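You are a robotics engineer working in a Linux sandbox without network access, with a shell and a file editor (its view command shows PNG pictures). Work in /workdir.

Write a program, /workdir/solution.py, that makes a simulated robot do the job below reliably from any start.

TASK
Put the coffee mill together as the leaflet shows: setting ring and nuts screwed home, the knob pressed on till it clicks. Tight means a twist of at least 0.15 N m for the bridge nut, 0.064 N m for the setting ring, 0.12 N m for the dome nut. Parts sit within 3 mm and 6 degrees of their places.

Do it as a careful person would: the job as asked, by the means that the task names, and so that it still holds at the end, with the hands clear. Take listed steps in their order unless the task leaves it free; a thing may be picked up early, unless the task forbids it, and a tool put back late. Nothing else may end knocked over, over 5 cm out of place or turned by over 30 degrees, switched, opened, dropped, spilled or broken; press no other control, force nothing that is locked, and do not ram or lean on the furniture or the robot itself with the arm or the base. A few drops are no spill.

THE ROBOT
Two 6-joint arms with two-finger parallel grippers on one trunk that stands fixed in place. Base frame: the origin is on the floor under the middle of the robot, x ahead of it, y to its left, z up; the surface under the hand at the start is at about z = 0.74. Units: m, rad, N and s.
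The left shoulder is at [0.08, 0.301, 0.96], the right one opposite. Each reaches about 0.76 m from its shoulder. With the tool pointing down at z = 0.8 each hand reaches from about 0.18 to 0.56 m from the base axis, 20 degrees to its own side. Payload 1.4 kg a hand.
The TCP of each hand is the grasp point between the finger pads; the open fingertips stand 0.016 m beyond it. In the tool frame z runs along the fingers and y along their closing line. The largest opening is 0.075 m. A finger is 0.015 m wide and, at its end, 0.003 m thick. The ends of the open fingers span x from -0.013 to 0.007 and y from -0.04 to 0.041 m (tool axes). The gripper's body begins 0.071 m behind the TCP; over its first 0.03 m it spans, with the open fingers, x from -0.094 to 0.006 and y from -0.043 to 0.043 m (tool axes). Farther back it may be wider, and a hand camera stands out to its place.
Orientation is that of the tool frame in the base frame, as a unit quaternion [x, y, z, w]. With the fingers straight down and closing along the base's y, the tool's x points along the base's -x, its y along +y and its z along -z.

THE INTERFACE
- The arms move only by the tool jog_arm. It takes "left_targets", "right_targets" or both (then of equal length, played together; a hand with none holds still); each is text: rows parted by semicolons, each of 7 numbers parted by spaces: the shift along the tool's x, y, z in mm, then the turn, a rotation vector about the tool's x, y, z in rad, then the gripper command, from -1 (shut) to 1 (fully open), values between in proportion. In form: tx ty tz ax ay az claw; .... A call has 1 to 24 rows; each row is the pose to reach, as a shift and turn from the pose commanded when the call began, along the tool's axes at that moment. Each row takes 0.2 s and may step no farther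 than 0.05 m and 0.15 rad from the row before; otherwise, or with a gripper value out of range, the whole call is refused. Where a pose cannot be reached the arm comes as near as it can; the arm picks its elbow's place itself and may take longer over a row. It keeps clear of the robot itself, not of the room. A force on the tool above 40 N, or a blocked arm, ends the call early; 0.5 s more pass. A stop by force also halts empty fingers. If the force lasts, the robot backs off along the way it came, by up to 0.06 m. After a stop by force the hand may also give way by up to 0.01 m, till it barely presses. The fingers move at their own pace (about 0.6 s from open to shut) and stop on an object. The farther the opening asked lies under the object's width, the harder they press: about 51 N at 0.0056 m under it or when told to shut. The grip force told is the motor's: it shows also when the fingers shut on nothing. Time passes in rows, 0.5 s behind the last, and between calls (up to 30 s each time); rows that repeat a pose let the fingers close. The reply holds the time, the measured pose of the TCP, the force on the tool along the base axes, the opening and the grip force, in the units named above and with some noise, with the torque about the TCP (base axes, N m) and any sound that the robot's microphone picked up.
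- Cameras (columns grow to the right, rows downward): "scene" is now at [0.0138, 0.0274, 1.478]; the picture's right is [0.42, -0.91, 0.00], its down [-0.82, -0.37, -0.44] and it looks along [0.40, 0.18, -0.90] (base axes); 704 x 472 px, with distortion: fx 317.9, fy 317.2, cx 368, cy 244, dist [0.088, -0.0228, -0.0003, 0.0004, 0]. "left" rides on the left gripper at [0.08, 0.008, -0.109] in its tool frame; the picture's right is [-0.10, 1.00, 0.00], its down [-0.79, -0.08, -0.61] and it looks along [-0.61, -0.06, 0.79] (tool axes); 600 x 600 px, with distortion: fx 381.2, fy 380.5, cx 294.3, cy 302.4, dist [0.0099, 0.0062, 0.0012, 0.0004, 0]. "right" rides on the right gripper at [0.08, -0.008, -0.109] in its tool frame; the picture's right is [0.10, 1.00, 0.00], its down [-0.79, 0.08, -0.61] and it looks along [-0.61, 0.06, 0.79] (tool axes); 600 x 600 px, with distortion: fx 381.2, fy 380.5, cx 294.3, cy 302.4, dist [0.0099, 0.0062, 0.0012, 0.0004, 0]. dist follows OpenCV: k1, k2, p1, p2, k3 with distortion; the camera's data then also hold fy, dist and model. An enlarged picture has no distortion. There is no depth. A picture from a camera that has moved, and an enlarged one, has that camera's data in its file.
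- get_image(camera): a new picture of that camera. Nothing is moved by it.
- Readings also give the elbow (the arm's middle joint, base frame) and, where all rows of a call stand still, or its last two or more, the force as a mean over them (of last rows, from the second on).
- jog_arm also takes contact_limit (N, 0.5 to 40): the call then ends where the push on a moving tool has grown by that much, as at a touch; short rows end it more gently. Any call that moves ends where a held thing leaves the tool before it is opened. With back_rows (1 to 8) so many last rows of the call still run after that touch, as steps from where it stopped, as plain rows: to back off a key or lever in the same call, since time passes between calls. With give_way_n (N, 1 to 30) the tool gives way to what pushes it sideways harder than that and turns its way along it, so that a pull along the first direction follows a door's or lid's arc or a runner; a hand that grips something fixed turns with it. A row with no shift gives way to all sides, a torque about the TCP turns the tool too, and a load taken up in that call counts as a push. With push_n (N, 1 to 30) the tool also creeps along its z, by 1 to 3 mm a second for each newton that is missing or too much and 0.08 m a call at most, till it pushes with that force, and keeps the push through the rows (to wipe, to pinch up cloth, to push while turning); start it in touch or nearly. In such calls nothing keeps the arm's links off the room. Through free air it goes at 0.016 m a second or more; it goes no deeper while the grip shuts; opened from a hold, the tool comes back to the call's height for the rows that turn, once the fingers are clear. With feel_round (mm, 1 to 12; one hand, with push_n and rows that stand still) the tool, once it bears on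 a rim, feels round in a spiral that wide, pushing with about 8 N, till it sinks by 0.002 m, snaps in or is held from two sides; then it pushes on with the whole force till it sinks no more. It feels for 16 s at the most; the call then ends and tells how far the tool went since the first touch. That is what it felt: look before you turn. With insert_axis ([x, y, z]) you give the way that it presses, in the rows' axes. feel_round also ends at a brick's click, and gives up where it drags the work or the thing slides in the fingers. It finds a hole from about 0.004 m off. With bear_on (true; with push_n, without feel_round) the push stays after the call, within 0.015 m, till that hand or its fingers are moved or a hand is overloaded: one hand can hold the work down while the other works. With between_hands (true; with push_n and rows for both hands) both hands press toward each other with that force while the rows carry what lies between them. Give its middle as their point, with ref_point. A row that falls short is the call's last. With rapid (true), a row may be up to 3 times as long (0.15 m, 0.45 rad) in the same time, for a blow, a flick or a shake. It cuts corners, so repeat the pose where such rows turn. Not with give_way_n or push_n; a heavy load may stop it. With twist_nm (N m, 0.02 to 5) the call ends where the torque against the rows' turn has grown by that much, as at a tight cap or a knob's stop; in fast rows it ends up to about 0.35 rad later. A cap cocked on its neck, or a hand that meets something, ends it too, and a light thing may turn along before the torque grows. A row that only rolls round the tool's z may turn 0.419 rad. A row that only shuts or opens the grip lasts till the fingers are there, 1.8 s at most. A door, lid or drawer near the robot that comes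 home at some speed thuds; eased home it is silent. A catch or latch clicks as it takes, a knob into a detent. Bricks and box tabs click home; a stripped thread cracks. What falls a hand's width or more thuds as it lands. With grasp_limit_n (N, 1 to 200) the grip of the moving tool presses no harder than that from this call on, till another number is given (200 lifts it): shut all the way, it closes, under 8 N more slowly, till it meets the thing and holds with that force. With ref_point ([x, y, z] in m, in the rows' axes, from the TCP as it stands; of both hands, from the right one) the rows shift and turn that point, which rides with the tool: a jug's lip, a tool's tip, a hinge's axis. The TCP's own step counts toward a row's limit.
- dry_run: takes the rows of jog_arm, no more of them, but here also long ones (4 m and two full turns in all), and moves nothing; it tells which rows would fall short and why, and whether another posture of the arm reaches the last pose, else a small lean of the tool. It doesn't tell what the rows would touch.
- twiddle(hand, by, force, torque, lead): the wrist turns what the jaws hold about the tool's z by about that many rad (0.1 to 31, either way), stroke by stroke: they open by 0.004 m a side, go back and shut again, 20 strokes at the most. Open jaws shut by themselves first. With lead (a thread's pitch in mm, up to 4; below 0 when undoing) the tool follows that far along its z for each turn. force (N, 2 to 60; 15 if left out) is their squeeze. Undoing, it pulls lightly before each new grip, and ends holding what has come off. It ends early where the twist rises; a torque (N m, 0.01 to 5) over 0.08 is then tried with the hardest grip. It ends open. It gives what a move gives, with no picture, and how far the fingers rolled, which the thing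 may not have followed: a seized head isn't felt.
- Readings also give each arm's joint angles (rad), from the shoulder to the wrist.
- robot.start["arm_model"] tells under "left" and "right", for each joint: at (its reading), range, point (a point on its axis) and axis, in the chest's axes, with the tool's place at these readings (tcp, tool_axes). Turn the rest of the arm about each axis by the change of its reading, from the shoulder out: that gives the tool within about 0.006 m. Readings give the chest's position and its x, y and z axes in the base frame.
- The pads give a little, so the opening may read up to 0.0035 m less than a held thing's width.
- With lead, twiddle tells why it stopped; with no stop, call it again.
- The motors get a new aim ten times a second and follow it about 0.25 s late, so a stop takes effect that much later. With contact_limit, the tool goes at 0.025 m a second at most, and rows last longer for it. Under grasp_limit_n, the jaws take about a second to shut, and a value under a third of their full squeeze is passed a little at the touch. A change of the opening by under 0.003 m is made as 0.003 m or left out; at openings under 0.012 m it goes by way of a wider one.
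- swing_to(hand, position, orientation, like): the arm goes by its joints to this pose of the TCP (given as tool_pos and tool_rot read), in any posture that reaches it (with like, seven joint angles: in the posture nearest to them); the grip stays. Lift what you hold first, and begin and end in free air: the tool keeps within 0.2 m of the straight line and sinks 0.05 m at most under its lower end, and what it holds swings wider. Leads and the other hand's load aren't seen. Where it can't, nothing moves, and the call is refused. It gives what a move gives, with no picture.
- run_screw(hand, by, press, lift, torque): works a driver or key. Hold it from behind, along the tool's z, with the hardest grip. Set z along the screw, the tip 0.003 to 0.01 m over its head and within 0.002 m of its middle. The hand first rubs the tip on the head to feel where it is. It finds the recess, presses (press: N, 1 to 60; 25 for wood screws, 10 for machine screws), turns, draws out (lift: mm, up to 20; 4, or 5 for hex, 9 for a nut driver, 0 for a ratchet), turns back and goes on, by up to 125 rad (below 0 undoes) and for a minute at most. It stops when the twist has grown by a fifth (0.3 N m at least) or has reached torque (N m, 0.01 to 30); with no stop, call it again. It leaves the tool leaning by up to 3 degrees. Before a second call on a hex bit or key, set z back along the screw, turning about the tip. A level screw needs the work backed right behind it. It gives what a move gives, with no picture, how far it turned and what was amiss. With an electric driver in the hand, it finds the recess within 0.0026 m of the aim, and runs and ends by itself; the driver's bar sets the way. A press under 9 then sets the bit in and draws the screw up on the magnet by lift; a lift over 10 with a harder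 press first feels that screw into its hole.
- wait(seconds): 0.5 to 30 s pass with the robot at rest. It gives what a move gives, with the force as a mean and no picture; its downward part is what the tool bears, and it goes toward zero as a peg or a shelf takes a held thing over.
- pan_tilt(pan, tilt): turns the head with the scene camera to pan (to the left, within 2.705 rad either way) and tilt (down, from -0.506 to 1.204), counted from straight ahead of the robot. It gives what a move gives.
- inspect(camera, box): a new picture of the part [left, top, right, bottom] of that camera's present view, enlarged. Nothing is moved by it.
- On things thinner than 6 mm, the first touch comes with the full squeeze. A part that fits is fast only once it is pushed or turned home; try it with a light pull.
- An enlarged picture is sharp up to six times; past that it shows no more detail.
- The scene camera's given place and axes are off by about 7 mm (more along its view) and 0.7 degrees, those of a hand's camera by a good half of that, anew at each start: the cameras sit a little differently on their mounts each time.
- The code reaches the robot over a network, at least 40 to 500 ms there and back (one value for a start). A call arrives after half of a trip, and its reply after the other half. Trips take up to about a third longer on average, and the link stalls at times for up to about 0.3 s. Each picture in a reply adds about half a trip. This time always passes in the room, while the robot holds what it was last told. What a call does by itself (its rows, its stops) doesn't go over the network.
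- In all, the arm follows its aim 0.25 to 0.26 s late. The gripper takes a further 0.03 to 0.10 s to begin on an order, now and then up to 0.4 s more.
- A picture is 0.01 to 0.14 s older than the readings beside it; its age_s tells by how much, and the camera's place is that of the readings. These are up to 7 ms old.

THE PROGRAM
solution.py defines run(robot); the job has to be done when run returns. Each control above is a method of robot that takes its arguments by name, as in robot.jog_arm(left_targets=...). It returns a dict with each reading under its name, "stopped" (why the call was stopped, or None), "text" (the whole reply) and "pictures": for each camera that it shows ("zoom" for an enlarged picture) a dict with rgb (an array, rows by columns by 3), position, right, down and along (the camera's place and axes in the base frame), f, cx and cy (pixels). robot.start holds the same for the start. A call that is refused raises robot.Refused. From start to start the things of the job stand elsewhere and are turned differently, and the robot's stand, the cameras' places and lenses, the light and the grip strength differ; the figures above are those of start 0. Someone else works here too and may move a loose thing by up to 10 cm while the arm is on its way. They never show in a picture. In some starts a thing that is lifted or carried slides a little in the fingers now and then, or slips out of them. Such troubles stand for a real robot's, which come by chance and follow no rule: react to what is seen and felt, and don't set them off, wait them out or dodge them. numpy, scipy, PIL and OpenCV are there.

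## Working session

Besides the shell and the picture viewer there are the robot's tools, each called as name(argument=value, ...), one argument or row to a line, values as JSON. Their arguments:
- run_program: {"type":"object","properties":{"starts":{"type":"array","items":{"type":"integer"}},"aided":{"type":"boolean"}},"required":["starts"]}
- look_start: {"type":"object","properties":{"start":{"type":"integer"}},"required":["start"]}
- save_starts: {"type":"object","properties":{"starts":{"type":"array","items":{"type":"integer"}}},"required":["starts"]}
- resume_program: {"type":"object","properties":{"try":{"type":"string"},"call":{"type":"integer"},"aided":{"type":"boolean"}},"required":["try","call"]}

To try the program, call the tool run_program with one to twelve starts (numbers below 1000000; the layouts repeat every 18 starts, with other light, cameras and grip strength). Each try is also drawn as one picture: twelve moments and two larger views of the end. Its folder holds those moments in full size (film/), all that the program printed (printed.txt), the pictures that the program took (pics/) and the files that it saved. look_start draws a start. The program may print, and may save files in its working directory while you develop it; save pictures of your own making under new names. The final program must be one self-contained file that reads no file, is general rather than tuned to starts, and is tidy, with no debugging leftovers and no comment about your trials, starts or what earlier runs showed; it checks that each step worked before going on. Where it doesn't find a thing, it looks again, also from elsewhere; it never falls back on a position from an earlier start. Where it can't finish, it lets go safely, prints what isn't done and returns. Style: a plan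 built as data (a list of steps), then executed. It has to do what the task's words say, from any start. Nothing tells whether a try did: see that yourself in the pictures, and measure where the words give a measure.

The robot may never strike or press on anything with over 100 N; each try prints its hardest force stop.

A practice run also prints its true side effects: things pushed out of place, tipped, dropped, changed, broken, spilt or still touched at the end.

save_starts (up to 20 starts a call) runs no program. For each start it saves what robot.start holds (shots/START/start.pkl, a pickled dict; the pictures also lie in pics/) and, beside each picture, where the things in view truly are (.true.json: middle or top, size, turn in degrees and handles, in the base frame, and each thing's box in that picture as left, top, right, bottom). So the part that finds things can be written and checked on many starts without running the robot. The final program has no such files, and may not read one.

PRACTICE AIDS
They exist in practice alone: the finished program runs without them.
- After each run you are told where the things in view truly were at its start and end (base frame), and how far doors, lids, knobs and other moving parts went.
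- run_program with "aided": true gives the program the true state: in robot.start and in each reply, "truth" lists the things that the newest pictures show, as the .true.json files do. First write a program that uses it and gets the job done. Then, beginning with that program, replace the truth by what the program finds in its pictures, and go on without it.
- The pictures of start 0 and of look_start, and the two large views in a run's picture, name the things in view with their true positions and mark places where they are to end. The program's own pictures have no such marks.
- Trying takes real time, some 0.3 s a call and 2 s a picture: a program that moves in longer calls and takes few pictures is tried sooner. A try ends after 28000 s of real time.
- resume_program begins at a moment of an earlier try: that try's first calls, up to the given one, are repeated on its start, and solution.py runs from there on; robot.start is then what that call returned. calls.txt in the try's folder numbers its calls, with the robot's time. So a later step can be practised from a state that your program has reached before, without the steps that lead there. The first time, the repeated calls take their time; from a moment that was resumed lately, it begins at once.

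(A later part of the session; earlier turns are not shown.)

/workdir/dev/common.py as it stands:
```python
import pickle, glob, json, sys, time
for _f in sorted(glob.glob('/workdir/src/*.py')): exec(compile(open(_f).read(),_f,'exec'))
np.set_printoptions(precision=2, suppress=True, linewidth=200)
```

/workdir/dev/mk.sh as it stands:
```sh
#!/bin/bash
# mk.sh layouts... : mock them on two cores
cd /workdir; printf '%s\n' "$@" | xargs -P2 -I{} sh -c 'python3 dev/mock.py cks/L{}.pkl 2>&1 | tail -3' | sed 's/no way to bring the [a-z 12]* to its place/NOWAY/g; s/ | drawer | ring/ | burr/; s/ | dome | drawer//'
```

```bash
cd /workdir && cat src/85_mill.py
```

```text
# ---------------------------------------------------------------- the steps of the job

@dataclasses.dataclass
class Step:
    """One thing to do with one part. Heights are in mm over the case's foot, x in mm along the bridge.

    The part goes down along its guide, past the mouths (where it first meets something narrow) to its seat, and is
    let go drop above that. A threaded part stops at first by thread short of its seat, and takes torque (N m).
    What is held by the other hand meanwhile keeps the spindle from turning along.
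    The drawer's heights count from the case's middle out through the opening."""
    action: str
    name: str
    seat: float = 0.0
    mouths: tuple = ()
    guide: str = 'case'
    x: float = 0.0
    drop: float = 0.0
    thread: float = 0.0
    pitch: float = 0.0
    torque: float = 0.0
    held: str = ''


SILL, HUB, SQUARE = 10 * MM, 9.5 * MM, 6.0 * MM


class Mill:
    """Puts parts onto the mill."""

    def __init__(self, hands):
        self.hands, self.rig, self.eyes, self.world = hands, hands.rig, hands.eyes, hands.world
        self.case = self.world['case']

    def place(self, step, height):
        """The pose on a step's axis at this height."""
        case = self.case.T
        if step.name == 'drawer':
            return case @ shift(0, -height * MM, SILL)
        if step.guide == 'case':
            return case @ shift(step.x * MM, 0, height * MM)
        guide = self.world[step.guide].T
        guide = guide @ shift(step.x * MM)
        return guide @ shift(z=(case[2, 3] + height * MM - guide[2, 3]) / guide[2, 2])

    def offset(self, step):
        """How far a part is from its seat: sideways and upward (mm), and its tilt (degrees)."""
        T = inv(self.place(step, step.seat)) @ self.world[step.name].T
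        return norm(T[:2, 3]) / MM, T[2, 3] / MM, np.degrees(angle(T[:3, 2], UP))

    def on_axis(self, step, play):
        """A part is on its step's axis, wherever it was thought to be. Along it, it may have moved by about play (m)."""
        body = self.world[step.name]
        body.unsettle((0.5 * MM, 0.5 * MM, play), (0.02, 0.02, 0), np.zeros(3))
        frame = body.frame().seen_from(self.world[step.guide].frame() @ shift(step.x * MM))
        self.world.belief.observe(frame.J[[0, 1, 3, 4]], np.r_[-frame.T[:2, 3], rotvec(swing(frame.T[:3, 2], UP))[:2]],
                                  [0.35 * MM] * 2 + [min(0.015, 0.5 * MM / body.shape.high[2])] * 2)
        if step.guide == 'spindle':
            self.on_axis(Step('', 'spindle'), 0.1 * MM)

    def find(self, step):
        """Look over the table."""
        finder = self.hands.finder
        for arm in self.world.arms.values():
            self.eyes.find_fingers(arm)
        finder.survey()
        if not all(self.world[name].known for name in BOARDS):
            raise Trouble('the boards are not seen')
        finder.seek(self.world[step.name])

    def stand(self, step):
        """See which way the case faces, and stand it where both hands can work on it."""
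        if self.case.parent:
            self.hands.set_aside(self.case)
        self.hands.finder.face_case()
        for _ in range(3):
            poses, costs = sites(self.world)
            if costs[0] < costs.min() + 1.2:
                return
            station = Station(poses[1:], cost=3 * costs[1:])
            self.hands.put_down(self.hands.fetch(self.world[step.name], station), station)

    def bring(self, step, spins, way=None):
        """Fetch a part and hold it before its place, turned in one of these ways against the case.

        Returns the arm, and the part's goal as a function of height."""
        body, hands, end = self.world[step.name], self.hands, step.seat + step.thread + step.drop
        place = pose(self.case.T[:3, :3], self.place(step, end)[:3, 3])
        way = UP * (step.mouths[0] + 14 - end) * MM if way is None else way
        station = Station([place @ turn(z=spin) for spin in spins], way, fine=True)
        arm = hands.fetch(body, station)
        chosen = hands.hold_at(arm, station)[1]
        spin = inv(self.case.T) @ chosen
        if self.case not in hands.carry(arm, shift(*way) @ chosen):
            raise Lost(self.case, 'is not where it was')

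        def goal(height):
            place = self.place(step, height)
            return stood(body.T, place, True) if body.shape.turned else pose((self.case.T @ spin)[:3, :3], place[:3, 3])
        return arm, goal

    def line_up(self, arm, goal, across):
        """Bring the held part to a goal that is worked out anew from each look. What counts is the miss across its way."""
        body = arm.load
        self.rig.glide(arm, goal() @ inv(body.local), pace=0.3)
        for _ in range(4):
            self.hands.watch(arm)
            if norm(across @ gap(body.T, goal())[:3]) < 0.6 * MM:
                break
            self.rig.settle(arm, goal(), body.local)

    def jostle(self, step):
        """What guides a part may have given way to it."""
        if step.guide == 'spindle':
            self.world['spindle'].unsettle((0.3 * MM, 0.3 * MM, 0.1 * MM), 0.005)
        if step.guide == 'crank':
            self.world['crank'].unsettle(0, (0, 0, 0.04), np.zeros(3))

    def enter(self, arm, goal, step, mouth, depth):
        """Pass a mouth. Where the part meets the rim instead, it is drawn back and tried a little to one side,
        mostly along the camera's line of sight."""
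        body, out = arm.load, unit(gap(goal(0), goal(1))[:3])
        beside = unit(np.cross(out, arm.T[:3, :3] @ SIGHT))
        across = np.array([np.cross(beside, out), beside])
        for sideways in ((0, 0), (0, 0), (1, 0), (-1, 0), (0, 0.9), (0, -0.9), (2, 0), (-2, 0)):
            aside = shift(*sideways @ across * MM)
            self.line_up(arm, lambda: aside @ goal(mouth + 2.5), across)
            for twist in (0.0, 0.2, -0.2) if step.action == 'key' and mouth == step.mouths[-1] else (0.0,):
                self.rig.glide(arm, aside @ goal(mouth - depth) @ turn(z=twist) @ inv(body.local), pace=0.1)
                if out @ gap(body.T, goal(mouth))[:3] > 0.35 * depth * MM:
                    return True
            body.unsettle(0.4 * MM, 0.03, arm.grip.place[:3, 3])
            self.jostle(step)
            self.eyes.glance(body)
        return False

    def feed(self, arm, goal, step):
        """Take a part past its mouths and a little beyond where it is let go.

        A round one that sticks after the first of them is left to find its seat by itself."""
        body, lowest = arm.load, step.seat + step.thread + step.drop - 2
        for mouth in step.mouths:
            if self.enter(arm, goal, step, mouth, min(6, mouth - lowest + 1)):
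                continue
            if body.shape.turned and mouth != step.mouths[0]:
                return self.rig.relax(arm)
            self.rig.glide(arm, goal(step.mouths[0] + 14) @ inv(body.local), pace=0.2)
            arm.grip.misses += 1
            raise Trouble(f'the {body.name} does not go on')
        self.rig.glide(arm, goal(lowest) @ inv(body.local), pace=0.15)

    def slide(self, step):
        """Slide the drawer in by its front, as far as the fingers can follow."""
        drawer, clear = self.world[step.name], shift(z=2.5 * MM)
        arm, goal = self.bring(step, [0.0], self.case.T[:3, :3] @ (0, -0.088, 0.025))
        self.feed(arm, lambda height: clear @ goal(height), step)
        self.hands.watch(arm)
        self.hands.let_go(arm, self.case)
        drawer.level_at(SILL, 0.4 * MM)

    def shut(self, step):
        """Push the drawer home by its knob with the shut fingers."""
        rig, drawer, arm = self.rig, self.world[step.name], self.world.arms['left']
        grips = grips_for(drawer, 'before the drawer')
        station = Station([self.place(step, step.seat - 10)], -0.045 * self.case.T[:3, 1])
        if (at := Holds(self.world, arm, station, grips, self.world.obstacles(arm, drawer, arms=False)).best()) is None:
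            raise Trouble('the knob of the drawer is out of reach')

        def touching(out, back=0.0):
            """The tool's pose at which it touches the drawer that stands out by so much."""
            return self.place(step, step.seat + out - 10) @ grips[at[1]].tool @ shift(z=-back)

        rig.park(self.world.other(arm))
        for farther in (4, 8, 14, None):
            rig.travel(arm, arm.nearest(touching(self.offset(step)[0] + 10, 0.045)), 0.0)
            drawer.unsettle((0.7 * MM, 2.5 * MM, 0), (0, 0, 0.02))
            if drawer not in self.eyes.look(arm):
                raise Lost(drawer, 'is not seen in the case')
            if self.offset(step)[0] < 1.6:
                return
            if farther:
                rig.glide(arm, touching(self.offset(step)[0] + 10), pace=0.4)
                rig.glide(arm, touching(-farther), pace=0.15)
                rig.glide(arm, touching(10), touching(10, 0.03), pace=0.4)
                drawer.put(shift(0, -step.seat * MM, SILL), spread(0.7 * MM, 2 * MM, 0.4 * MM, [0.005] * 3), self.case)
                self.case.unsettle((2 * MM, 2 * MM, 0), (0, 0, 0.02))
        raise Trouble('the drawer does not shut')

    def lower(self, step, spins=None):
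        """Lower a part onto its seat, or onto the start of its thread."""
        body = self.world[step.name]
        if self.sits(step):
            return
        arm, goal = self.bring(step, spins or (ALL_ROUND if body.shape.turned else (0, np.pi)))
        with contextlib.suppress(Lost):
            self.feed(arm, goal, step)
            self.hands.watch(arm)
        self.release(arm, step)

    def release(self, arm, step):
        """Let go of a part, unless it has just slipped out, and see whether it has come to its seat."""
        body, rest = self.world[step.name], step.seat + step.thread
        fall = np.clip(self.offset(step)[1] - step.thread, 0, 6 if arm.load else None) * MM
        parent = self.world['crank' if step.guide == 'crank' else 'case']
        self.jostle(step)
        arm.load = body
        self.hands.let_go(arm, parent, fall)
        self.examine(arm, step)
        if not step.thread and parent is self.case:
            body.level_at(rest * MM, 0.3 * MM)

    def examine(self, arm, step):
        """Make sure that a part sits where it should, looking from other sides while that is in doubt."""
        body = self.world[step.name]
        self.on_axis(step, 1.5 * MM)
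        seen = body in self.eyes.look(arm, body)
        for play in (1, 3, 6):
            if seen and self.sits(step):
                break
            arm.shunned.append(arm.T)
            if view := self.hands.finder.view_of(arm, apply(body.T, body.shape.centre), 0.19):
                self.eyes.take_in(view, [body])
                self.on_axis(step, play * MM)
                body.unsettle(0.3 * play * MM, 0.015 * play)
                seen |= body in self.eyes.look(arm, body)
        if not seen:
            raise Lost(body, 'is not seen on its seat')
        if not self.sits(step):
            raise Trouble(f'the {body.name} does not sit right')

    def sight_crank(self, arm):
        """See where the crank points, as it turns at the lightest touch. Tells whether that could be seen."""
        crank, eyes = self.world['crank'], self.eyes
        view = eyes.picture(arm.hand)
        eyes.take_in(view, [crank, self.world['knob']])
        crank.unsettle(0, (0, 0, 0.08), np.zeros(3))
        for askew in 0.25 * np.array(sorted(range(-5, 6), key=abs)):
            crank.respin(askew)
            if eyes.measure(view, crank, eyes.blinds(view), 0.5) and self.world.belief.doubt(crank.frame())[5, 5] < 0.03 ** 2:
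                return True
            crank.respin(-askew)
        return False

    def sits(self, step):
        """Whether a part is known to be on its seat or on its thread."""
        body = self.world[step.name]
        if not (body.known and isinstance(body.parent, Body)):
            return False
        aside, above, tilt = self.offset(step)
        return aside < 2.6 and above < step.thread + 2 and tilt < 5 + step.thread

    def screw(self, step):
        """Set a part on its thread and screw it home."""
        body, arm = self.world[step.name], self.world.arms['left']
        self.lower(step)
        with Screwing(self, step) as screwing:
            screwing.run()
        self.case.unsettle((1.5 * MM, 1.5 * MM, 0), (0, 0, 0.02))
        if step.held == 'crank':
            self.world['crank'].unsettle(0, 0.05, np.zeros(3))
            self.world['crank'].level_at(step.seat * MM - HUB, 0.5 * MM)
            self.sight_crank(arm)
        self.on_axis(step, 1.5 * MM)
        self.eyes.look(arm)
        self.eyes.look(arm, body)
        for each in self.world.arms.values() if step.held else ():
            self.rig.park(each)
        if self.offset(step)[1] > 3:
            raise Trouble(f'the {body.name} is tight before it is home')
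        body.level_at(step.seat * MM, 0.3 * MM)

    def toward_helper(self):
        """A turn for the crank at which the right hand can hold it. Near a diagonal, a push on it cannot tip the case."""
        wanted = -1.25 - yaw_of(self.case.T)
        off = wrap(wanted - np.pi / 4, np.pi / 2)
        return wanted - off + np.clip(off, -0.26, 0.26)

    def key(self, step):
        """Turn the spindle's square to suit the crank, and lower the crank onto it."""
        spin, spindle, crank = self.toward_helper(), self.world['spindle'], self.world[step.name]
        if self.sits(step):
            return
        if crank.known and crank.parent:
            self.hands.set_aside(crank)
        with Turning(self, Step('', 'setting ring', guide='spindle'), spindle, SQUARE, lambda: step.seat + 3) as turning:
            turning.square(yaw_of(self.case.T) + spin)
        self.lower(step, [spin])

    def press(self, step):
        """Press a part on, harder and harder, until it clicks."""
        rig, body = self.rig, self.world[step.name]
        arm, goal = self.bring(step, ALL_ROUND)
        if not self.sight_crank(arm):
            raise Trouble('the pin of the crank is not seen')
        rig.heard = ''
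        rig.grip(arm, 0.0, 200)
        with contextlib.suppress(Lost):
            self.feed(arm, goal, step)
            for force in (8, 13, 18, 23, 28, 33):
                if not rig.clicked():
                    rig.press(arm, -force * UP)
            rig.relax(arm)
            self.hands.watch(arm)
        with contextlib.suppress(Trouble if rig.clicked() else ()):
            self.release(arm, step)
        if not rig.clicked():
            raise Trouble(f'the {body.name} has not clicked')

    def point(self, step):
        """Turn the crank by the dome nut until it lies along the bridge, as the leaflet shows it."""
        crank, nut = self.world['crank'], self.world['dome nut']
        for _ in range(4):
            if abs(wrap(yaw_of(crank.local))) < 0.022:
                return
            with Turning(self, step, nut, 2 * nut.shape.high[0], lambda: step.seat) as turning:
                turning.swivel(yaw_of(self.case.T))
            self.sight_crank(turning.arm)
        raise Trouble('the crank does not stay along the bridge')
```

```bash
cd /workdir && cat src/87_screw.py src/65_rig.py
```

```text
# ---------------------------------------------------------------- turning things on their axis

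class Turning:
    """The left hand stands upright over a step's axis, its fingertips at a height, and turns what it pinches there."""

    def __init__(self, mill, step, body, width, tips):
        self.mill, self.rig, self.eyes, self.world, self.step = mill, mill.rig, mill.eyes, mill.world, step
        self.arm, self.helper = self.world.arms['left'], self.world.arms['right']
        self.body, self.width, self.opening, self.tips = body, width, width + 0.010, tips
        self.engaged = []
        T = self.tool(0)
        self.rolls = np.arange(-24, 25) * 0.1 - inverse(self.arm.hand, T)[5]
        self.tools = np.array([T @ turn(z=roll) for roll in self.rolls])
        self.reached = np.array([leeway(self.arm.solve(tool)) > 0.08 for tool in self.tools])
        things = self.world.obstacles(self.arm, mill.case, arms=False)
        self.reached = self.clear_of(things[things[:, 2] > T[2, 3] - TIP + 0.003])
        self.first, self.last = self.widest(self.reached)

    def tool(self, roll):
        """The tool's pose at this roll, which counts clockwise."""
        place = self.mill.place(self.step, self.tips()) @ shift(z=TIP)
        return pose(swing(UP, place[:3, 2]) @ DOWN[:3, :3], place[:3, 3]) @ turn(z=roll)

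    def clear_of(self, obstacles):
        """Which rolls are reached with the hand clear of these obstacles."""
        def clear(tool):
            fingers, rest = self.world.clearance(self.arm.hand, tool, self.opening, obstacles, floor=False)
            return fingers > 0.0025 and rest > 0.012
        return np.array([reached and clear(tool) for tool, reached in zip(self.tools, self.reached)])

    def widest(self, free):
        """The ends of the longest stroke within the free rolls."""
        runs = [list(run) for good, run in itertools.groupby(range(len(free)), free.__getitem__) if good]
        best = max(runs, key=len, default=[0])
        return self.rolls[best[0]], self.rolls[best[-1]]

    def rolled(self):
        middle = (self.first + self.last) / 2
        return middle + yaw_of(inv(self.tool(middle)) @ self.arm.T)

    def roll(self, to, pitch=0.0, pace=1.7):
        """Turn about the axis. Where the robot will not go, the strokes are cut short from then on."""
        now = self.rolled()
        rolls = np.linspace(now, to, int(abs(to - now)) + 2)[1:]
        whole = self.rig.glide(self.arm, *(self.tool(roll) @ shift(z=pitch * abs(roll - now) / (2 * np.pi)) for roll in rolls),
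                               pace=pace, rapid=pace > 1)
        if self.rig.fell_short():
            within = min if to > now else max
            self.first, self.last = [within(end, self.rolled() - 0.15 * np.sign(to - now)) for end in (self.first, self.last)]
        return whole

    def come_down(self, roll):
        if abs(self.last - self.first) < 0.5:
            raise Trouble(f'the {self.body.name} is out of reach')
        self.rig.travel(self.arm, self.arm.nearest(shift(z=0.035) @ self.tool(roll)), self.opening)
        if self.world[self.step.name] not in self.eyes.look(self.arm):
            raise Lost(self.world[self.step.name], 'is not on the mill')
        self.engaged.append((self.arm, self.opening))
        self.rig.glide(self.arm, self.tool(roll), pace=0.3)

    def look(self):
        body = self.world[self.step.name]
        self.mill.on_axis(self.step, 0.8 * MM)
        self.mill.case.unsettle((0.5 * MM, 0.5 * MM, 0), (0, 0, 0.008))
        self.eyes.take_in(self.eyes.picture(self.arm.hand, apply(body.T, body.shape.corners), 300))

    def regrip(self, roll, squeeze):
        rig, arm = self.rig, self.arm
        if not arm.asked:
            rig.grip(arm, self.opening, relaxed=True)
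            self.roll(roll)
        self.look()
        roll = np.clip(roll, *sorted((self.first, self.last)))
        rig.settle(arm, self.tool(roll), tolerances=(1.5 * MM, 1.5 * MM, 1.3 * MM, 0.03, 0.03, 0.06))
        rig.grip(arm, 0.0, squeeze)
        if abs(arm.opening - self.width) > 0.0045:
            raise Lost(self.body, 'is not between the fingers')

    def end_at(self, roll):
        self.roll(roll, pace=0.6)
        self.rig.settle(self.arm, self.tool(roll), tolerances=(2.5 * MM, 2.5 * MM, 2.5 * MM, 0.05, 0.05, 0.012))

    def __enter__(self):
        return self

    def __exit__(self, *_):
        for arm, opening in reversed(self.engaged):
            self.rig.grip(arm, opening, relaxed=True)
            self.rig.glide(arm, shift(z=0.042) @ arm.T, pace=0.4)

    def square(self, yaw):
        """Turn the spindle until its square is in line with yaw. Fingers that shut on its corners try again askew."""
        middle = (self.first + self.last) / 2
        roll = middle + wrap(yaw_of(self.tool(middle)) - yaw, np.pi / 2)
        self.rig.park(self.helper)
        self.come_down(roll)
        for askew in (0.0, 0.7, 0.35):
            self.regrip(roll + askew * np.sign(middle - roll), 200)
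            if self.arm.opening < self.width - 0.0006:
                return self.end_at(roll)
        raise Trouble('the flats of the spindle are not found')

    def swivel(self, yaw):
        """Turn the spindle until the crank points along yaw."""
        crank, middle, most = self.world['crank'], (self.first + self.last) / 2, self.last - self.first - 0.4

        def miss():
            return np.clip(wrap(yaw_of(crank.T) - yaw), -most, most)

        self.rig.park(self.helper)
        self.come_down(middle - miss() / 2)
        self.regrip(middle - miss() / 2, 25)
        for _ in range(3):
            self.mill.sight_crank(self.arm)
            if abs(miss()) < 0.012:
                break
            before = self.rolled()
            self.end_at(np.clip(before + miss(), self.first, self.last))
            crank.respin(before - self.rolled())


# Where the other hand holds a part against the turning, how wide it is there and how far the fingers reach past it
# (mm), and their pitches (degrees).
STEADY = {'setting ring': ((0, 0, 1.5), 35.0, 4.5, (-89, -86, -83, -80)),
          'crank': ((82, 0, 21), 11.0, 10, (-89, -83, -77, -68, -55, 50, 58, 66))}


class Screwing(Turning):
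    """Runs a threaded part down in strokes, with a grip that slips at the seat, and then tightens it.

    The setting ring is held still instead, and the spindle is turned backward into it."""

    def __init__(self, mill, step):
        body = mill.world[step.name]
        self.backward = step.held == step.name
        self.sense = -1 if self.backward else 1

        def tips():
            above = np.clip(mill.offset(step)[1], 0, step.thread + 1)
            return step.seat + (max(above + 11.5, 14) if self.backward else max(above + 1, 3.4))

        super().__init__(mill, step, body, SQUARE if self.backward else 2 * body.shape.high[0], tips)
        self.squeeze = 200 if self.backward else 0.3 / self.width

    def widest(self, free):
        return super().widest(free)[::self.sense]

    def side_hold(self):
        """The other hand's grip, and its pose against the point it holds, that leave the longest stroke free."""
        helper, body = self.helper, self.world[self.step.held]
        point, width, depth, pitches = STEADY[body.kind]
        place = pose(None, apply(body.T, np.array(point) * MM) - UP * (self.step.thread - 1) * MM * self.backward)
        grips = [Grip(body, pose(), width, depth, pitch, 0) for pitch in np.radians(pitches)]
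        for grip in grips:
            grip.cost, grip.back = 0.0, 0.003
        holds = Holds(self.world, helper, Station(spun(place, 36), UP * 0.04), grips, self.world.obstacles(helper, arms=False))
        if body.kind == 'crank':
            holds.costs[np.abs(holds.tools[..., :3, 1] @ body.T[:3, 1]) < 0.62] = np.inf
        strokes, fingers = {}, fingers_shape(width * MM).cloud()
        while (at := holds.best()) not in strokes:
            if at is None:
                raise Trouble(f'the {body.name} cannot be held from the side')
            hand = np.vstack([apply(holds.tools[at], fingers), helper.skin(helper.solve(holds.tools[at]), width * MM)])
            strokes[at] = self.widest(self.clear_of(hand))
            holds.costs[at] += 6 / (np.ptp(strokes[at]) + 0.3) - 1.3 if np.ptp(strokes[at]) > 0.55 else np.inf
        self.first, self.last = strokes[at]
        return grips[at[1]], inv(place) @ holds.tools[at]

    def steady(self):
        """Hold a part from the side with the other hand."""
        helper, body = self.helper, self.world[self.step.held]
        point = STEADY[body.kind][0]
        grip, spin = self.side_hold()

        def tool(above):
            return pose(None, apply(body.T, np.array(point) * MM) + UP * above) @ spin

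        self.rig.park(self.arm)
        self.rig.travel(helper, helper.solve(tool(0.04)), grip.opening)
        self.engaged.append((helper, grip.opening))
        if body.kind == 'crank':
            self.mill.sight_crank(helper)
        for above in (0.036, 0.018, 0.0):
            self.rig.glide(helper, tool(above), pace=0.4)
            self.eyes.look(helper)
            self.rig.settle(helper, tool(above), tolerances=(2 * MM, 2 * MM, 1.5 * MM, 0.04, 0.04, 0.04))
        self.rig.grip(helper, 0.0, 14)
        if helper.opening < grip.width - 0.008:
            raise Lost(body, 'is not between the fingers')
        if body.kind == 'crank':
            self.rig.grip(helper, helper.opening + 0.007, relaxed=True)
            body.unsettle(0, (0, 0, 0.03), np.zeros(3))

    def twist(self):
        """The torque that the tool puts on the part (N m), less the wrist's own friction."""
        return self.sense * self.rig.reply[self.arm.hand + '_ft_torque'][2] - STICKING[5] * STIFFNESS[5]

    def tighten(self):
        """Turn on in small steps with the hardest grip, bearing down. Tells whether the torque was reached."""
        rig, arm, twists = self.rig, self.arm, [0.0]
        self.regrip(self.first, 200)
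        T, down = forward(arm.hand, arm.q), jacobian(arm.hand, arm.q)[2] * (0 if self.step.held else -4) / STIFFNESS
        for roll in np.arange(0.02, min(abs(self.last - self.first), 0.9), 0.035 if self.step.torque > 0.2 else 0.025):
            rig.command(arm, [inverse(arm.hand, T @ turn(z=self.sense * roll)) + down] * 2)
            twists.append(self.twist())
            if np.mean(twists[-2:]) > self.step.torque:
                return True
            if roll > 0.25 and max(twists) < 0.06:
                break
        return False

    def run(self):
        rig, arm, helper, step = self.rig, self.arm, self.helper, self.step
        if step.held:
            self.steady()
        else:
            rig.park(helper)
        self.come_down(self.first)
        holding, turns, needed = forward(helper.hand, helper.q), 0.0, step.thread / step.pitch
        while turns < 2 * needed + 2 and (stroke := abs(self.last - self.first) / (2 * np.pi)) > 0.07:
            if self.backward:
                sunk = shift(z=-min(turns * step.pitch, step.thread - 1) * MM) @ holding
                rig.press(helper, -1.5 * UP, inverse(helper.hand, sunk), rows=1)
            self.regrip(self.first, self.squeeze)
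            whole = self.roll(self.last, 0.0 if self.backward else step.pitch * MM) or rig.fell_short()
            turns, above = turns + stroke, self.mill.offset(step)[1]
            if whole and self.twist() + self.sense * arm.lead[5] * STIFFNESS[5] < 0.21:
                self.body.sink(np.clip(above, 0, step.pitch * stroke) * MM)
                if above > 0.6 and turns < needed + 1:
                    continue
            if self.tighten():
                return
            if self.backward:
                rig.grip(helper, 0.0, min(rig.reply[helper.hand + '_grasp_force'] + 6, 26))
        raise Trouble(f'the {step.name} does not get tight')
# ---------------------------------------------------------------- driving the robot

class Trouble(Exception):
    """A step has not gone as it should."""


class Rig:
    """The robot's controls, with the joints' friction made up for."""

    def __init__(self, robot, world):
        self.robot, self.world = robot, world
        self.reply = robot.start
        self.heard = ''

    def call(self, control, **arguments):
        try:
            reply = getattr(self.robot, control)(**arguments)
        except self.robot.Refused as refusal:
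            raise Trouble(f'{control} was refused: {refusal}') from refusal
        self.reply = reply
        self.heard += str(reply.get('heard', ''))
        self.take_readings()
        return reply

    def clicked(self):
        return 'snap' in self.heard or 'click' in self.heard

    def fell_short(self):
        return any('out of reach' in key for key in self.reply)

    def take_readings(self):
        for hand, arm in self.world.arms.items():
            told = forward(hand, joint_angles(hand, self.reply[hand + '_joint angles']))
            arm.read(pose(told[:3, :3], self.reply[hand + '_tool_pos']))
            arm.opening = self.reply[hand + '_width']

    def anchor(self, arm):
        """Rows count from the robot's own aim, which it does not tell. Set that aim to where the arm stands."""
        aim = forward(arm.hand, arm.q + arm.sag(arm.q))
        with contextlib.suppress(Trouble):
            self.call('swing_to', hand=arm.hand, position=aim[:3, 3].tolist(), like=self.reply[arm.hand + '_joint angles'],
                      orientation=Rotation.from_matrix(aim[:3, :3]).as_quat().tolist())
            arm.aim = aim
            self.take_readings()

    def command(self, arm, aims, **options):
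        """Play these commanded joint angles, a row each. Tells whether all were played."""
        rows = [arm.aim]
        for q in aims:
            aim = forward(arm.hand, q + arm.sag(q))
            step = gap(rows[-1], aim)
            count = int(max(norm(step[:3]) / 0.048, norm(step[3:]) / 0.146) / (3 if options.get('rapid') else 1)) + 1
            rows += [nudged(aim, step * ((k + 1) / count - 1)) for k in range(count)]
        for first in range(1, len(rows), 24):
            chunk = rows[first:first + 24]
            steps = [inv(arm.aim) @ T for T in chunk]
            text = ';'.join(' '.join(f'{v:.5f}' for v in (*step[:3, 3] / MM, *rotvec(step[:3, :3]), arm.asked / WIDEST * 2 - 1))
                            for step in steps)
            reply = self.call('jog_arm', **{arm.hand + '_targets': text}, **options)
            whole = not reply['stopped'] and not self.fell_short()
            arm.aim = chunk[-1] if whole else forward(arm.hand, arm.q + arm.sag(arm.q))
            self.take_readings()
            if 'blocked' in (reply['stopped'] or ''):
                raise Trouble(f'the {arm.hand} arm is blocked')
            if not whole:
                return False
        return True

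    def follow(self, arm, path, pace=1.0, **options):
        """Move the joints through a path of readings, easing in and out."""
        path = np.vstack([arm.q, path])
        lengths = np.maximum(np.linalg.norm(np.diff(path, axis=0) * LEVERS, axis=1) / 0.035,
                             np.abs(np.diff(path, axis=0)).max(1) / 0.125) / pace
        along = np.r_[0, np.cumsum(lengths + 1e-9)]
        count = int(np.ceil(along[-1] + 1.5 * min(along[-1], 1.5)))
        speeds = np.minimum(np.minimum(np.arange(count), np.arange(count)[::-1]) + 1, 3)
        marks = np.cumsum(speeds) / speeds.sum() * along[-1]
        rows = np.array([np.interp(marks, along, joint) for joint in path.T]).T
        aims, lead, last = [], np.clip(arm.lead, -STICKING / 2, STICKING / 2), arm.q
        for q in rows:
            moves = np.abs(q - last) > 0.0018
            lead = np.where(moves, np.sign(q - last) * STICKING, lead)
            last = np.where(moves, q, last)
            aims.append(last + lead)
        return self.command(arm, aims, **options)

    def nudge(self, arm, change):
        """Turn the joints by a little, first taking up their friction."""
        way = np.sign(change) * (np.abs(change) > 0.001)
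        lead = np.where(way, way * np.maximum(way * arm.lead, 0.7 * STICKING) + 0.8 * change,
                        np.clip(arm.lead, -STICKING / 2, STICKING / 2))
        return self.command(arm, [arm.q + lead])

    def settle(self, arm, goal, point=pose(), tolerances=(0.55 * MM, 0.55 * MM, 1.3 * MM, 0.017, 0.017, 0.025)):
        """Bring a frame that rides with the tool to the goal. The wrist does the finest part of it."""
        weights = 1 / np.array(tolerances)
        for _ in range(7):
            T = arm.T
            miss = gap(T @ point, goal) * weights
            if np.abs(miss).max() < 1:
                return True
            J = jacobian(arm.hand, arm.q)
            J[:3] -= skew((T @ point - T)[:3, 3]) @ J[3:]
            J = J * weights[:, None]
            for reluctance in ((60, 1e4, 1e4, 30, 30, 30), (20, 20, 20, 10, 10, 10)):
                change = np.linalg.solve(J.T @ J + spread(reluctance), J.T @ miss)
                if np.abs(miss - J @ change).max() < 0.75:
                    break
            self.nudge(arm, change)
        return False

    def glide(self, arm, *goals, pace=0.6, **options):
        """Move the tool in straight lines."""
        path, T = [], arm.T
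        for goal in goals:
            step = gap(T, goal)
            count = int(max(norm(step[:3]) / 0.012, norm(step[3:]) / 0.1)) + 1
            path += [arm.nearest(nudged(T, step * (k + 1) / count)) for k in range(count)]
            T = goal
        return self.follow(arm, path, pace, **options)

    def press(self, arm, force, rest=None, rows=3):
        """Lean on what the tool touches with this force (N), from where it stands or from the readings rest."""
        rest = arm.q if rest is None else rest
        torques = jacobian(arm.hand, rest)[:3].T @ force
        aim, last = rest + torques / STIFFNESS + STICKING * np.tanh(torques / STIFFNESS / STICKING), arm.q + arm.lead
        return self.command(arm, np.linspace(last, aim, rows + 1)[1:])

    def relax(self, arm):
        """Stop leaning on anything."""
        self.command(arm, np.linspace(arm.q + arm.lead, arm.q, 3)[1:])

    def grip(self, arm, opening, squeeze=200, relaxed=False):
        """Set the fingers' opening, or shut them with that force."""
        if relaxed:
            self.relax(arm)
        arm.asked = min(opening, WIDEST)
        self.command(arm, [arm.q + arm.lead], grasp_limit_n=squeeze)

    def travel(self, arm, q, opening=None):
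        """Go to these readings by a free way: straight if that is clear, else over the top."""
        world, hand = self.world, arm.hand
        self.anchor(arm)
        obstacles = world.obstacles(arm)
        error = inv(forward(hand, arm.q)) @ arm.T, inv(forward(hand, q)) @ arm.frame(q).T
        wide = max(arm.opening, opening or 0)

        def room(q, share):
            T = forward(hand, q) @ nudged(error[0], gap(*error) * share)
            gaps = world.clearance(hand, T, wide, obstacles)
            return min(*gaps, world.load_clearance(arm.load.shape, T @ arm.load.local, obstacles) if arm.load else 1)

        def shortfall(path):
            steps = [np.linspace(a, b, int(np.abs((b - a) * LEVERS).sum() / 0.015) + 2)[1:] for a, b in zip(path, path[1:])]
            steps = np.vstack(steps)
            ends = np.minimum(*(np.abs((steps - end) * LEVERS).sum(1) * 0.2 + least
                                for end, least in zip((path[0], path[-1]), at_ends)))
            worst = 0.0
            for k in np.argsort(np.abs(np.arange(len(steps)) - len(steps) / 2)):
                worst = max(worst, min(0.025, ends[k]) - room(steps[k], k / len(steps)))
                if worst >= best[0]:
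                    break
            return worst

        at_ends = room(arm.q, 0) - 0.002, room(q, 1) - 0.002
        best = (0.02, None)
        for path in self.ways(hand, arm.q, q):
            best = min(best, (shortfall(path), path), key=lambda item: item[0])
            if best[0] <= 0:
                break
        if best[0] > 0.012:
            raise Trouble(f'no free way for the {hand} arm')
        arm.asked = arm.asked if opening is None else min(opening, WIDEST)
        if not self.follow(arm, best[1][1:], 0.8 if arm.load else 1.1) or np.abs(arm.lead).max() > 0.07:
            self.relax(arm)
            raise Trouble(f'the {hand} arm was stopped on its way')

    @staticmethod
    def ways(hand, start, end):
        """Paths between two sets of joint angles, from the most direct to the most cautious."""
        def raised(q, height, inward):
            T = forward(hand, q)
            out = unit((T[:3, 3] - foot(hand)) * (1, 1, 0))
            T[:3, 3] += UP * max(height - T[2, 3], 0) - out * inward
            lifted = inverse(hand, T)
            return np.clip(lifted, LIMITS[:, 0] + 0.06, LIMITS[:, 1] - 0.06)

        yield [start, end]
        for inward in (0.0, 0.07, 0.15):
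            for height in (0.84, 0.89, 0.94, 0.99, 1.04):
                up, over = raised(start, height, inward), raised(end, height, inward)
                yield [start, up, over, end]
                yield [start, raised(start, height, 0), up, np.r_[over[0], up[1:]], over, raised(end, height, 0), end]

    def park(self, arm):
        """Fold an arm away to its own side, out of the head's view."""
        q = np.array([-SIDES[arm.hand] * 1.6, 0.35, 1.4, 1.3, 0.0, 0.0])
        if np.abs(q - arm.q).max() > 0.1:
            self.travel(arm, q)
```

```bash
cd /workdir && cat src/70_eyes.py src/62_world.py; cat /tmp/mk.txt
```

```text
# ---------------------------------------------------------------- looking

class Eyes:
    """Takes pictures and lets the belief learn from them."""

    def __init__(self, rig):
        self.rig, self.world, self.belief = rig, rig.world, rig.world.belief
        self.whole = {camera: View(picture) for camera, picture in rig.robot.start['pictures'].items()}

    def camera(self, view):
        if view.camera == 'scene':
            return self.belief.follow(self.belief.fixed(view.told), 'scene camera')
        return self.world.arms[view.camera].camera()

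    def picture(self, camera, points=None, least=150):
        """A new picture, enlarged around the points if any are given."""
        whole, robot = self.whole[camera], self.rig.robot
        whole.camera = camera
        if points is None:
            view = View(robot.get_image(camera=camera)['pictures'][camera])
        else:
            whole.T = self.camera(whole).T
            pixels = np.clip(whole.project(points), 0, whole.size)
            aspect = whole.size / whole.size[0]
            half = min(max((np.ptp(pixels, axis=0) / aspect).max() * 0.55 + 12, least / 2), whole.size[0] / 2) * aspect
            middle = np.clip((pixels.min(0) + pixels.max(0)) / 2, half, whole.size - half)
            view = View(robot.inspect(camera=camera, box=np.r_[middle - half, middle + half].astype(int).tolist())
                        ['pictures']['zoom'])
        view.camera, whole.told = camera, view.told
        if camera != 'scene':
            arm = self.world.arms[camera]
            arm.read(view.told @ inv(arm.mount))
        view.T = self.camera(view).T
        return view

    def mosaic(self, points, f=1600.0):
        """One sharp picture from the head of all that lies around the points, put together from enlarged ones."""
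        whole = self.whole['scene']
        whole.T = self.camera(whole).T
        pixels, size = np.clip(whole.project(points), 1, whole.size - 1), whole.size * whole.f / f
        low = np.minimum(pixels.min(0), whole.size - size)
        high = np.maximum(pixels.max(0) - size, low)
        corners = itertools.product(*map(np.linspace, low, high, np.ceil((high - low) / size / 0.9).astype(int) + 1))
        boxes = [np.r_[at, at + size].astype(int).tolist() for at in corners
                 if ((pixels >= at) & (pixels <= at + size)).all(1).any()]
        tiles = [self.rig.robot.inspect(camera='scene', box=box)['pictures']['zoom'] for box in boxes]
        view = stitched(tiles, f)
        view.camera = 'scene'
        view.T = self.camera(view).T
        return view

    def blinds(self, view):
        """The parts of the robot that may hide something in a view."""
        solids = [(PLATE, pose())]
        for hand, arm in self.world.arms.items():
            solids += arm.solids()[:2 if hand == view.camera else None]
        return solids

    def in_the_way(self, view, body, blinds):
        back = inv(view.T)
        return [(shape, back @ T) for shape, T in blinds + [(other.shape, other.T) for other in self.world.known(body)]]

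    def share_shown(self, view, body, blinds):
        """How much of a body is within a view and not hidden by anything else."""
        points = apply(inv(view.T) @ body.T, body.shape.skin[0][::4])
        return np.mean(view.within(view.pixels(points)) & ~hidden(points, self.in_the_way(view, body, blinds), 0.004))

    def fit(self, view, body, blinds):
        frame = body.frame().seen_from(self.camera(view))
        return frame, match(view, body.shape, frame.T, self.belief.doubt(frame), self.in_the_way(view, body, blinds))

    def measure(self, view, body, blinds, least=0.4):
        """Fit a body to a view and learn from it. Returns the fit if it was good."""
        frame, fit = self.fit(view, body, blinds)
        if fit is None or fit.quality < least or fit.surprise > 30:
            return None
        self.belief.learn(frame.J, fit.information, fit.pull)
        view.T = self.camera(view).T
        return fit

    def follow_slide(self, view, body, pinch):
        """Allow for a slide in the fingers if the picture is explained clearly better by one."""
        blinds, before = self.blinds(view), self.belief.P.copy()
        merits = []
        for shifts, turns in ((0, 0), ((2.5 * MM, 0.3 * MM, 2.5 * MM), (0.02, 0.1, 0.02))):
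            body.unsettle(shifts, turns, pinch)
            fit = self.fit(view, body, blinds)[1]
            merits.append(fit.merit() if fit else -1)
        if merits[1] < merits[0] + 0.06:
            self.belief.P = before

    def take_in(self, view, apart=()):
        """Learn from all known things that show in a view. Returns the good fits by body."""
        blinds, shown = self.blinds(view), []
        for body in self.world.known(self.world['leaflet'], *apart):
            pixels = view.project(apply(body.T, body.shape.skin[0]))
            pixels = pixels[view.within(pixels)]
            if len(pixels) > (8 if body.kind in BOARDS else 60):
                shown.append((body.kind in BOARDS, -np.ptp(pixels, axis=0).sum() * len(pixels), body.name))
        fits = {self.world[name]: self.measure(view, self.world[name], blinds) for _, _, name in sorted(shown)}
        return {body: fit for body, fit in fits.items() if fit}

    def look(self, arm, *bodies):
        """Look at these bodies with a hand's camera. Returns the good fits by body."""
        points = np.vstack([apply(body.T, body.shape.corners) for body in bodies]) if bodies else None
        return self.take_in(self.picture(arm.hand, points, 200))

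    def glance(self, body):
        """Look at a body from the head, which sees across the hands' line of sight."""
        return self.take_in(self.picture('scene', apply(body.T, body.shape.corners), 118))

    def find_fingers(self, arm):
        """Learn from the fingers' outline how the hand's camera really sits."""
        tips = [(x, y, z) for x in (-0.02, 0.007) for y in (-arm.opening / 2, arm.opening / 2) for z in (-0.02, TIP)]
        view = self.picture(arm.hand, apply(arm.T, tips), 230)
        frame = arm.frame().seen_from(arm.camera())
        fit = match(view, fingers_shape(arm.opening), frame.T, self.belief.doubt(frame), [(PALM, frame.T @ shift(z=0.012))])
        if fit and fit.quality > 0.25:
            self.belief.learn(frame.J, fit.information, fit.pull)
# ---------------------------------------------------------------- the things on the table

class Body:
    """A thing whose pose is kept within its parent: the room (None), the arm that holds it, or the case."""

    def __init__(self, name, kind, belief):
        self.name, self.kind, self.belief = name, kind, belief
        self.shape = SHAPES[kind]
        self.cloud = self.shape.cloud()
        if kind in BOARDS:
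            self.cloud = self.cloud[self.cloud[:, 2] > BOARD]
        self.parent, self.known = None, False

    def frame(self):
        return self.belief.follow(self.parent.frame() if self.parent else self.belief.fixed(pose()), self.name)

    @property
    def T(self):
        return self.frame().T

    @property
    def local(self):
        return self.belief.values[self.name]

    def put(self, T, doubt, parent=None):
        self.belief.put(self.name, T, doubt)
        self.parent, self.known = parent, True

    def hand_to(self, parent):
        frame = self.frame()
        self.belief.replace(self.name, frame.seen_from(parent.frame()) if parent else frame)
        self.parent = parent

    def respin(self, by):
        """Count the turn of a round body from elsewhere."""
        self.belief.values[self.name] = self.local @ turn(z=by)

    def sink(self, by):
        self.belief.values[self.name] = shift(z=-by) @ self.local

    def unsettle(self, shifts, turns, about=None):
        """It may have moved by about this much (m, rad) along its parent's axes, turning about a point of its own."""
        point = self.local[:3, :3] @ (self.shape.centre if about is None else about)
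        self.belief.blur(self.name, about_point(point, shifts, turns))

    def level_at(self, height, deviation=0.2 * MM):
        """It is known to stand upright at this height within its parent."""
        frame = self.belief.follow(self.belief.fixed(pose()), self.name)
        self.belief.observe(frame.J[2:5], np.r_[height - frame.T[2, 3], rotvec(swing(frame.T[:3, 2], UP))[:2]],
                            (deviation, 0.004, 0.004))


class World:
    """The arms, the things and the room between them."""

    def __init__(self, start):
        self.belief = Belief()
        self.arms = {hand: Arm(hand, start, self.belief) for hand in SIDES}
        self.bodies = {name: Body(name, name.rstrip(' 12'), self.belief) for name in NAMES}
        self.belief.put('scene camera', pose(), spread(5 * MM, 5 * MM, 9 * MM, [0.01] * 3))

    def __getitem__(self, name):
        return self.bodies[name]

    def other(self, arm):
        return next(other for other in self.arms.values() if other is not arm)

    def known(self, *apart):
        return [body for body in self.bodies.values() if body.known and getattr(body.parent, 'known', True) and body not in apart]

    def floor(self, points, margin=0.002):
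        """Height of the table or board under the points; a board counts from margin outside its edges."""
        height = np.full(points.shape[:-1], TABLE)
        for board in (self[name] for name in BOARDS if self[name].known):
            within = np.abs(apply(inv(board.local), points)[..., :2]) < board.shape.high[:2] + margin
            height[within.all(-1)] = TABLE + BOARD
        return height

    def inland(self, points):
        """How far points are within the outline of both boards, where the table is sure to be."""
        corners = np.vstack([apply(self[name].T, self[name].shape.corners)[:, :2] for name in BOARDS])
        sides = ConvexHull(corners).equations
        return -(points[..., :2] @ sides[:, :2].T + sides[:, 2]).max(-1)

    def elbow_room(self, points, *apart):
        """How far points are from the nearest thing, seen from above."""
        things = np.vstack([apply(body.T, body.cloud) for body in self.known(*apart)])
        return cKDTree(things[:, :2]).query(points[..., :2])[0]

    def keep_above_floor(self, body):
        """A body that seems sunk into the table or a board lies that much higher."""
        points = apply(body.T, body.shape.corners)
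        sunk = (self.floor(points, -0.003) - points[:, 2]).max()
        if sunk > 0.0015 and body.kind not in FACING:
            self.belief.observe(body.frame().J[2:3], np.array([sunk]), [0.0015])
            body.unsettle(1.5 * MM, 0)

    def obstacles(self, arm, *apart, arms=True):
        """Points on all that an arm must keep clear of, other than the table and the boards' tops."""
        clouds = [apply(body.T, body.cloud) for body in self.known(arm.load, *apart)]
        clouds += [other.skin() for other in self.arms.values() if arms and other is not arm]
        edges = [np.linspace((PLATE.high[0], -0.45, z), (PLATE.high[0], 0.45, z), 60) for z in (0.81, 0.84, 0.866)]
        return np.vstack(clouds + edges)

    def headroom(self, tools, opening):
        """How far the fingers and the housings are above the table, for one tool pose or many."""
        rooms = []
        for corners in hand_corners(opening):
            points = corners @ np.swapaxes(tools[..., :3, :3], -1, -2) + tools[..., None, :3, 3]
            room = np.minimum(points[..., 2] - self.floor(points), box_distance(points, PLATE.low, PLATE.high) - 0.002)
            rooms.append(room.min(-1))
        return rooms

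    def clearance(self, hand, T, opening, obstacles, floor=True):
        """The least gap around the fingers, and around the rest of the arm, with the tool at T."""
        fingers, rest = self.headroom(T, opening)
        fingers = fingers if floor else 1.0
        near = apply(inv(T), obstacles[((obstacles - apply(T, (0, 0, -0.09))) ** 2).sum(1) < 0.19 ** 2])
        fingers = finger_distance(near[near[:, 2] > -0.1], opening).min(initial=fingers)
        near = near[near[:, 2] < -0.03]
        rest = min(box_distance(near, *box).min(initial=rest) for box in HOUSINGS)
        for (radius, _), (a, b) in list(zip(LINKS, link_ends(hand, inverse(hand, T))))[1:]:
            tall = obstacles[obstacles[:, 2] > min(a[2], b[2]) - 0.08] - a
            along = np.clip(tall @ (b - a) / norm(b - a) ** 2, 0, 1)
            rest = min(np.linalg.norm(tall - np.outer(along, b - a), axis=1).min(initial=1), b[2] - TABLE - BOARD,
                       rest + radius) - radius
        return fingers, rest

    def load_clearance(self, shape, T, obstacles):
        corners = apply(T, shape.corners)
        near = obstacles[((obstacles - apply(T, shape.centre)) ** 2).sum(1) < (shape.radius + 0.05) ** 2]
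        return box_distance(apply(inv(T), near), shape.low, shape.high).min(initial=(corners[:, 2] - self.floor(corners)).min())
```

```bash
cd /workdir && sleep 150; cat /tmp/mk.txt; cat dev/mock.py; cat dev/main.py
```

```text
# kinematic mock: python3 dev/mock.py CHECKPOINT [stop]  -> runs the rest of the plan without pictures
import os,sys
os.makedirs('/tmp/mock%d'%os.getpid(),exist_ok=True); CK=[os.path.abspath(a) for a in sys.argv[1:] if a.endswith('pkl')]; os.chdir('/tmp/mock%d'%os.getpid())
exec(open('/workdir/dev/common.py').read()); exec(compile(open('/workdir/dev/hooks.py').read(),'hooks','exec'))
class R: start=pickle.load(open('/workdir/shots/0/start.pkl','rb'))
class All(dict):
    def __contains__(s,k): return True
def command(s,arm,aims,**k):
    arm.q=np.array(aims[-1]); arm.aim=forward(arm.hand,arm.q); arm.lead*=0; arm.opening=arm.asked or Dev.width; s.heard='snap'; return True
def follow(s,arm,path,*a,**k):
    if leeway(np.array(path)).min()<=1e-4: OUT.append(f'!limit{np.argmin(np.minimum(path[-1]-LIMITS[:,0],LIMITS[:,1]-path[-1]))+1}')
    return command(s,arm,path)
Rig.command,Rig.follow=command,follow; Rig.anchor=Rig.press=lambda *a,**k: True
Rig.settle=lambda s,arm,goal,point=pose(),**k: follow(s,arm,[arm.solve(goal@inv(point))])
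Eyes.glance=Eyes.picture=Eyes.follow_slide=lambda *a,**k: None; Eyes.take_in=lambda *a,**k: All(); Finder.confirm=Finder.face_case=Mill.sight_crank=lambda *a: True
_tk=Hands.take
def take(s,arm,body,grip): Dev.width=grip.width; _tk(s,arm,body,grip); OUT.append(arm.hand[0].upper()+f'{np.degrees(angle(arm.T[:3,2],-UP)):.0f}')
Hands.take=take
wrap_log(Hands,'let_go',lambda s,r,arm,*a: OUT.append(f'>{np.degrees(angle(arm.T[:3,2],-UP)):.0f}e{arm.q[2]:.1f}'))
_rg=Turning.regrip
def regrip(s,*a): Dev.width=s.width-.001; _rg(s,*a)
Turning.regrip=Screwing.regrip=regrip
def srun(s):
    Dev.width=.035
    if s.step.held: s.steady()
    else: s.rig.park(s.helper)
    s.come_down(s.first); s.body.sink(s.mill.offset(s.step)[1]*MM); OUT.append(f'stroke{abs(s.last-s.first):.1f}')
Screwing.run=srun
def seek(s,b):
    if not b.known: raise Trouble('unknown')
Finder.seek=seek
_rt=route
def route(w,body,goal,*a):
    try: return _rt(w,body,goal,*a)
    except Trouble:
        g=grips_for(body)
        for nm,st in(('from',Station(spun(levelled(body.T),24) if body.shape.turned else [body.T])),('to',goal)):
            for arm in w.arms.values():
                h=Holds(w,arm,st,g,w.obstacles(arm,body,arms=False)); n=np.isfinite(h.costs).sum(); at=h.best(); OUT.append(f'{nm}{arm.hand[0]}:{n}/{at and round(h.costs[at],1)}')
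        OUT.append(f'spots{len(free_spots(w,body)[0])}'); raise
for ck in CK:
    w,rig,eyes,k0=restore(R,ck); mill=Mill(Hands(rig,eyes)); OUT=[ck.split('/')[-1][:-4]]; t0=time.time()
    for st in PLAN[k0:int(os.environ.get('STOP',99))]:
        OUT.append('| '+st.name.replace('bridge nut ','nut').split()[0][:6])
        try: getattr(mill,st.action)(st)
        except Trouble as e:
            OUT.append(f'**{e}**')
            for a in w.arms.values(): a.load=None; a.q=np.array([-SIDES[a.hand]*1.6,.35,1.4,1.3,0,0])
            if st.action in('lower','screw','key','press','slide'): w[st.name].put(inv(mill.case.T)@mill.place(st,st.seat),spread([1e-3]*6),mill.case)
        if st.action=='stand': OUT.append(f"@{mill.case.T[0,3]:.2f},{mill.case.T[1,3]:.2f},{np.degrees(yaw_of(mill.case.T)):.0f} c{_sites(w)[1][0]:.1f}")
    print(*OUT,f'{time.time()-t0:.0f}s',flush=True)
CFG={}; exec(open('/workdir/dev/cfg.py').read(),CFG)
@guarded
def run(robot):
    k=0
    if robot.start['t']>1: w,rig,eyes,k=restore(robot,CFG['ck'])
    else: w=Dev.world=World(robot.start); rig=Rig(robot,w); eyes=Eyes(rig)
    mill=Mill(Hands(rig,eyes))
    try:
        for k in range(k,min(len(PLAN),CFG.get('stop',99))):
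            log('STEP',k,PLAN[k].action,PLAN[k].name); carry_out(mill,PLAN[k]); checkpoint(w,eyes,k+1)
        say('ALL DONE; troubles',getattr(Dev,'troubles',0))
    except Trouble as e: say('FAILED',k,PLAN[k].name,e)
    if 'stop' not in CFG: withdraw(mill.hands)
```

```bash
cd /workdir && sleep 20; cat /tmp/mk.txt; ps aux | grep mock | head
```

```text
agent     5500  0.0  0.0   3660  2396 ?        S    12:50   0:00 xargs -P2 -I{} sh -c python3 dev/mock.py cks/L{}.pkl 2>&1 | tail -3
agent     5589  0.0  0.1   5260  4184 ?        S    12:51   0:00 sh -c python3 dev/mock.py cks/L2.pkl 2>&1 | tail -3
agent     5595  0.0  0.1   5260  4132 ?        S    12:51   0:00 sh -c python3 dev/mock.py cks/L3.pkl 2>&1 | tail -3
agent     5621  0.0  0.0   4320  2636 ?        S    12:53   0:00 grep mock
```

```bash
cd /workdir && pkill xargs; sleep 45; cat /tmp/mk.txt; sed -i 's/| sed /| sed -u /' dev/mk.sh; ps aux | grep mock | wc -l
```

```text
L1 | case L10 >10e2.0 @0.34,0.20,120 c2.7 | drawer L1 >0e1.8 | burr L22 >20e1.6 | spindl L0 >0e1.8 | funnel L31 >31e1.9 | bridge L1 >0e1.8 | bush L20 >20e2.0 | nut1 L0 >0e2.1 stroke4.2 | nut2 L20 >20e1.5 stroke4.1 | thrust L9 >10e1.7 | settin R10 >10e1.5 L0 >0e1.9 stroke3.1 | lock L2 >0e1.9 | crank L1 >0e1.8 | dome L0 >0e1.8 stroke4.1 | knob R22 >50e2.3 L10 >0e1.5 95s
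L0 | case L0 >0e1.7 @0.34,0.17,105 c-0.1 | drawer L10 >10e1.9 | burr L15 >20e1.5 | spindl L0 >0e1.8 | funnel L30 >31e1.8 | bridge L0 >0e1.9 | bush L20 >20e2.2 | nut1 L10 >10e1.8 stroke4.1 | nut2 L2 >0e1.6 stroke4.0 | thrust L20 >20e1.7 | settin L20 >20e1.8 stroke3.0 | lock L1 >0e1.8 | crank L10 >10e1.9 | dome froml:533/None fromr:553/None tol:572/0.0 tor:132/3.7 spots24 **NOWAY** | knob R37 >40e2.4 L0 >0e1.4 106s
L3 | case L0 >0e1.5 @0.34,0.08,120 c0.4 | drawer L10 >10e1.8 | burr L0 >0e1.7 | spindl L0 >0e1.6 | funnel L31 >31e1.7 | bridge L0 >0e1.5 | bush R20 >20e1.4 | nut1 L20 >20e1.6 stroke4.1 | nut2 L18 >10e1.4 L40 >31e1.6 L1 >20e1.5 stroke4.1 | thrust R19 >20e1.3 | settin R20 >20e1.3 stroke2.1 | lock L1 >0e1.6 | crank R20 >20e1.1 | dome L20 >20e1.4 stroke4.1 | knob R10 >10e1.4 100s
L2 | case L0 >0e1.6 @0.34,0.16,90 c0.6 | drawer L31 >30e2.2 L0 >0e1.8 | burr L25 >40e1.5 L0 >0e2.0 | spindl L10 >10e1.7 | funnel L20 >31e2.6 | bridge L0 >0e1.9 | bush L20 >20e2.0 | nut1 L10 >31e1.6 L1 >20e1.7 stroke4.1 | nut2 L2 >30e1.6 L0 >10e1.6 stroke4.1 | thrust R30 >30e1.1 | settin R0 >0e1.6 L0 >0e1.8 stroke3.0 | lock L1 >0e2.0 | crank L20 >20e2.1 | dome froml:414/None fromr:319/None tol:576/0.0 tor:135/2.9 spots24 **NOWAY** | knob R28 >40e2.3 L10 >0e1.5 112s
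1
```

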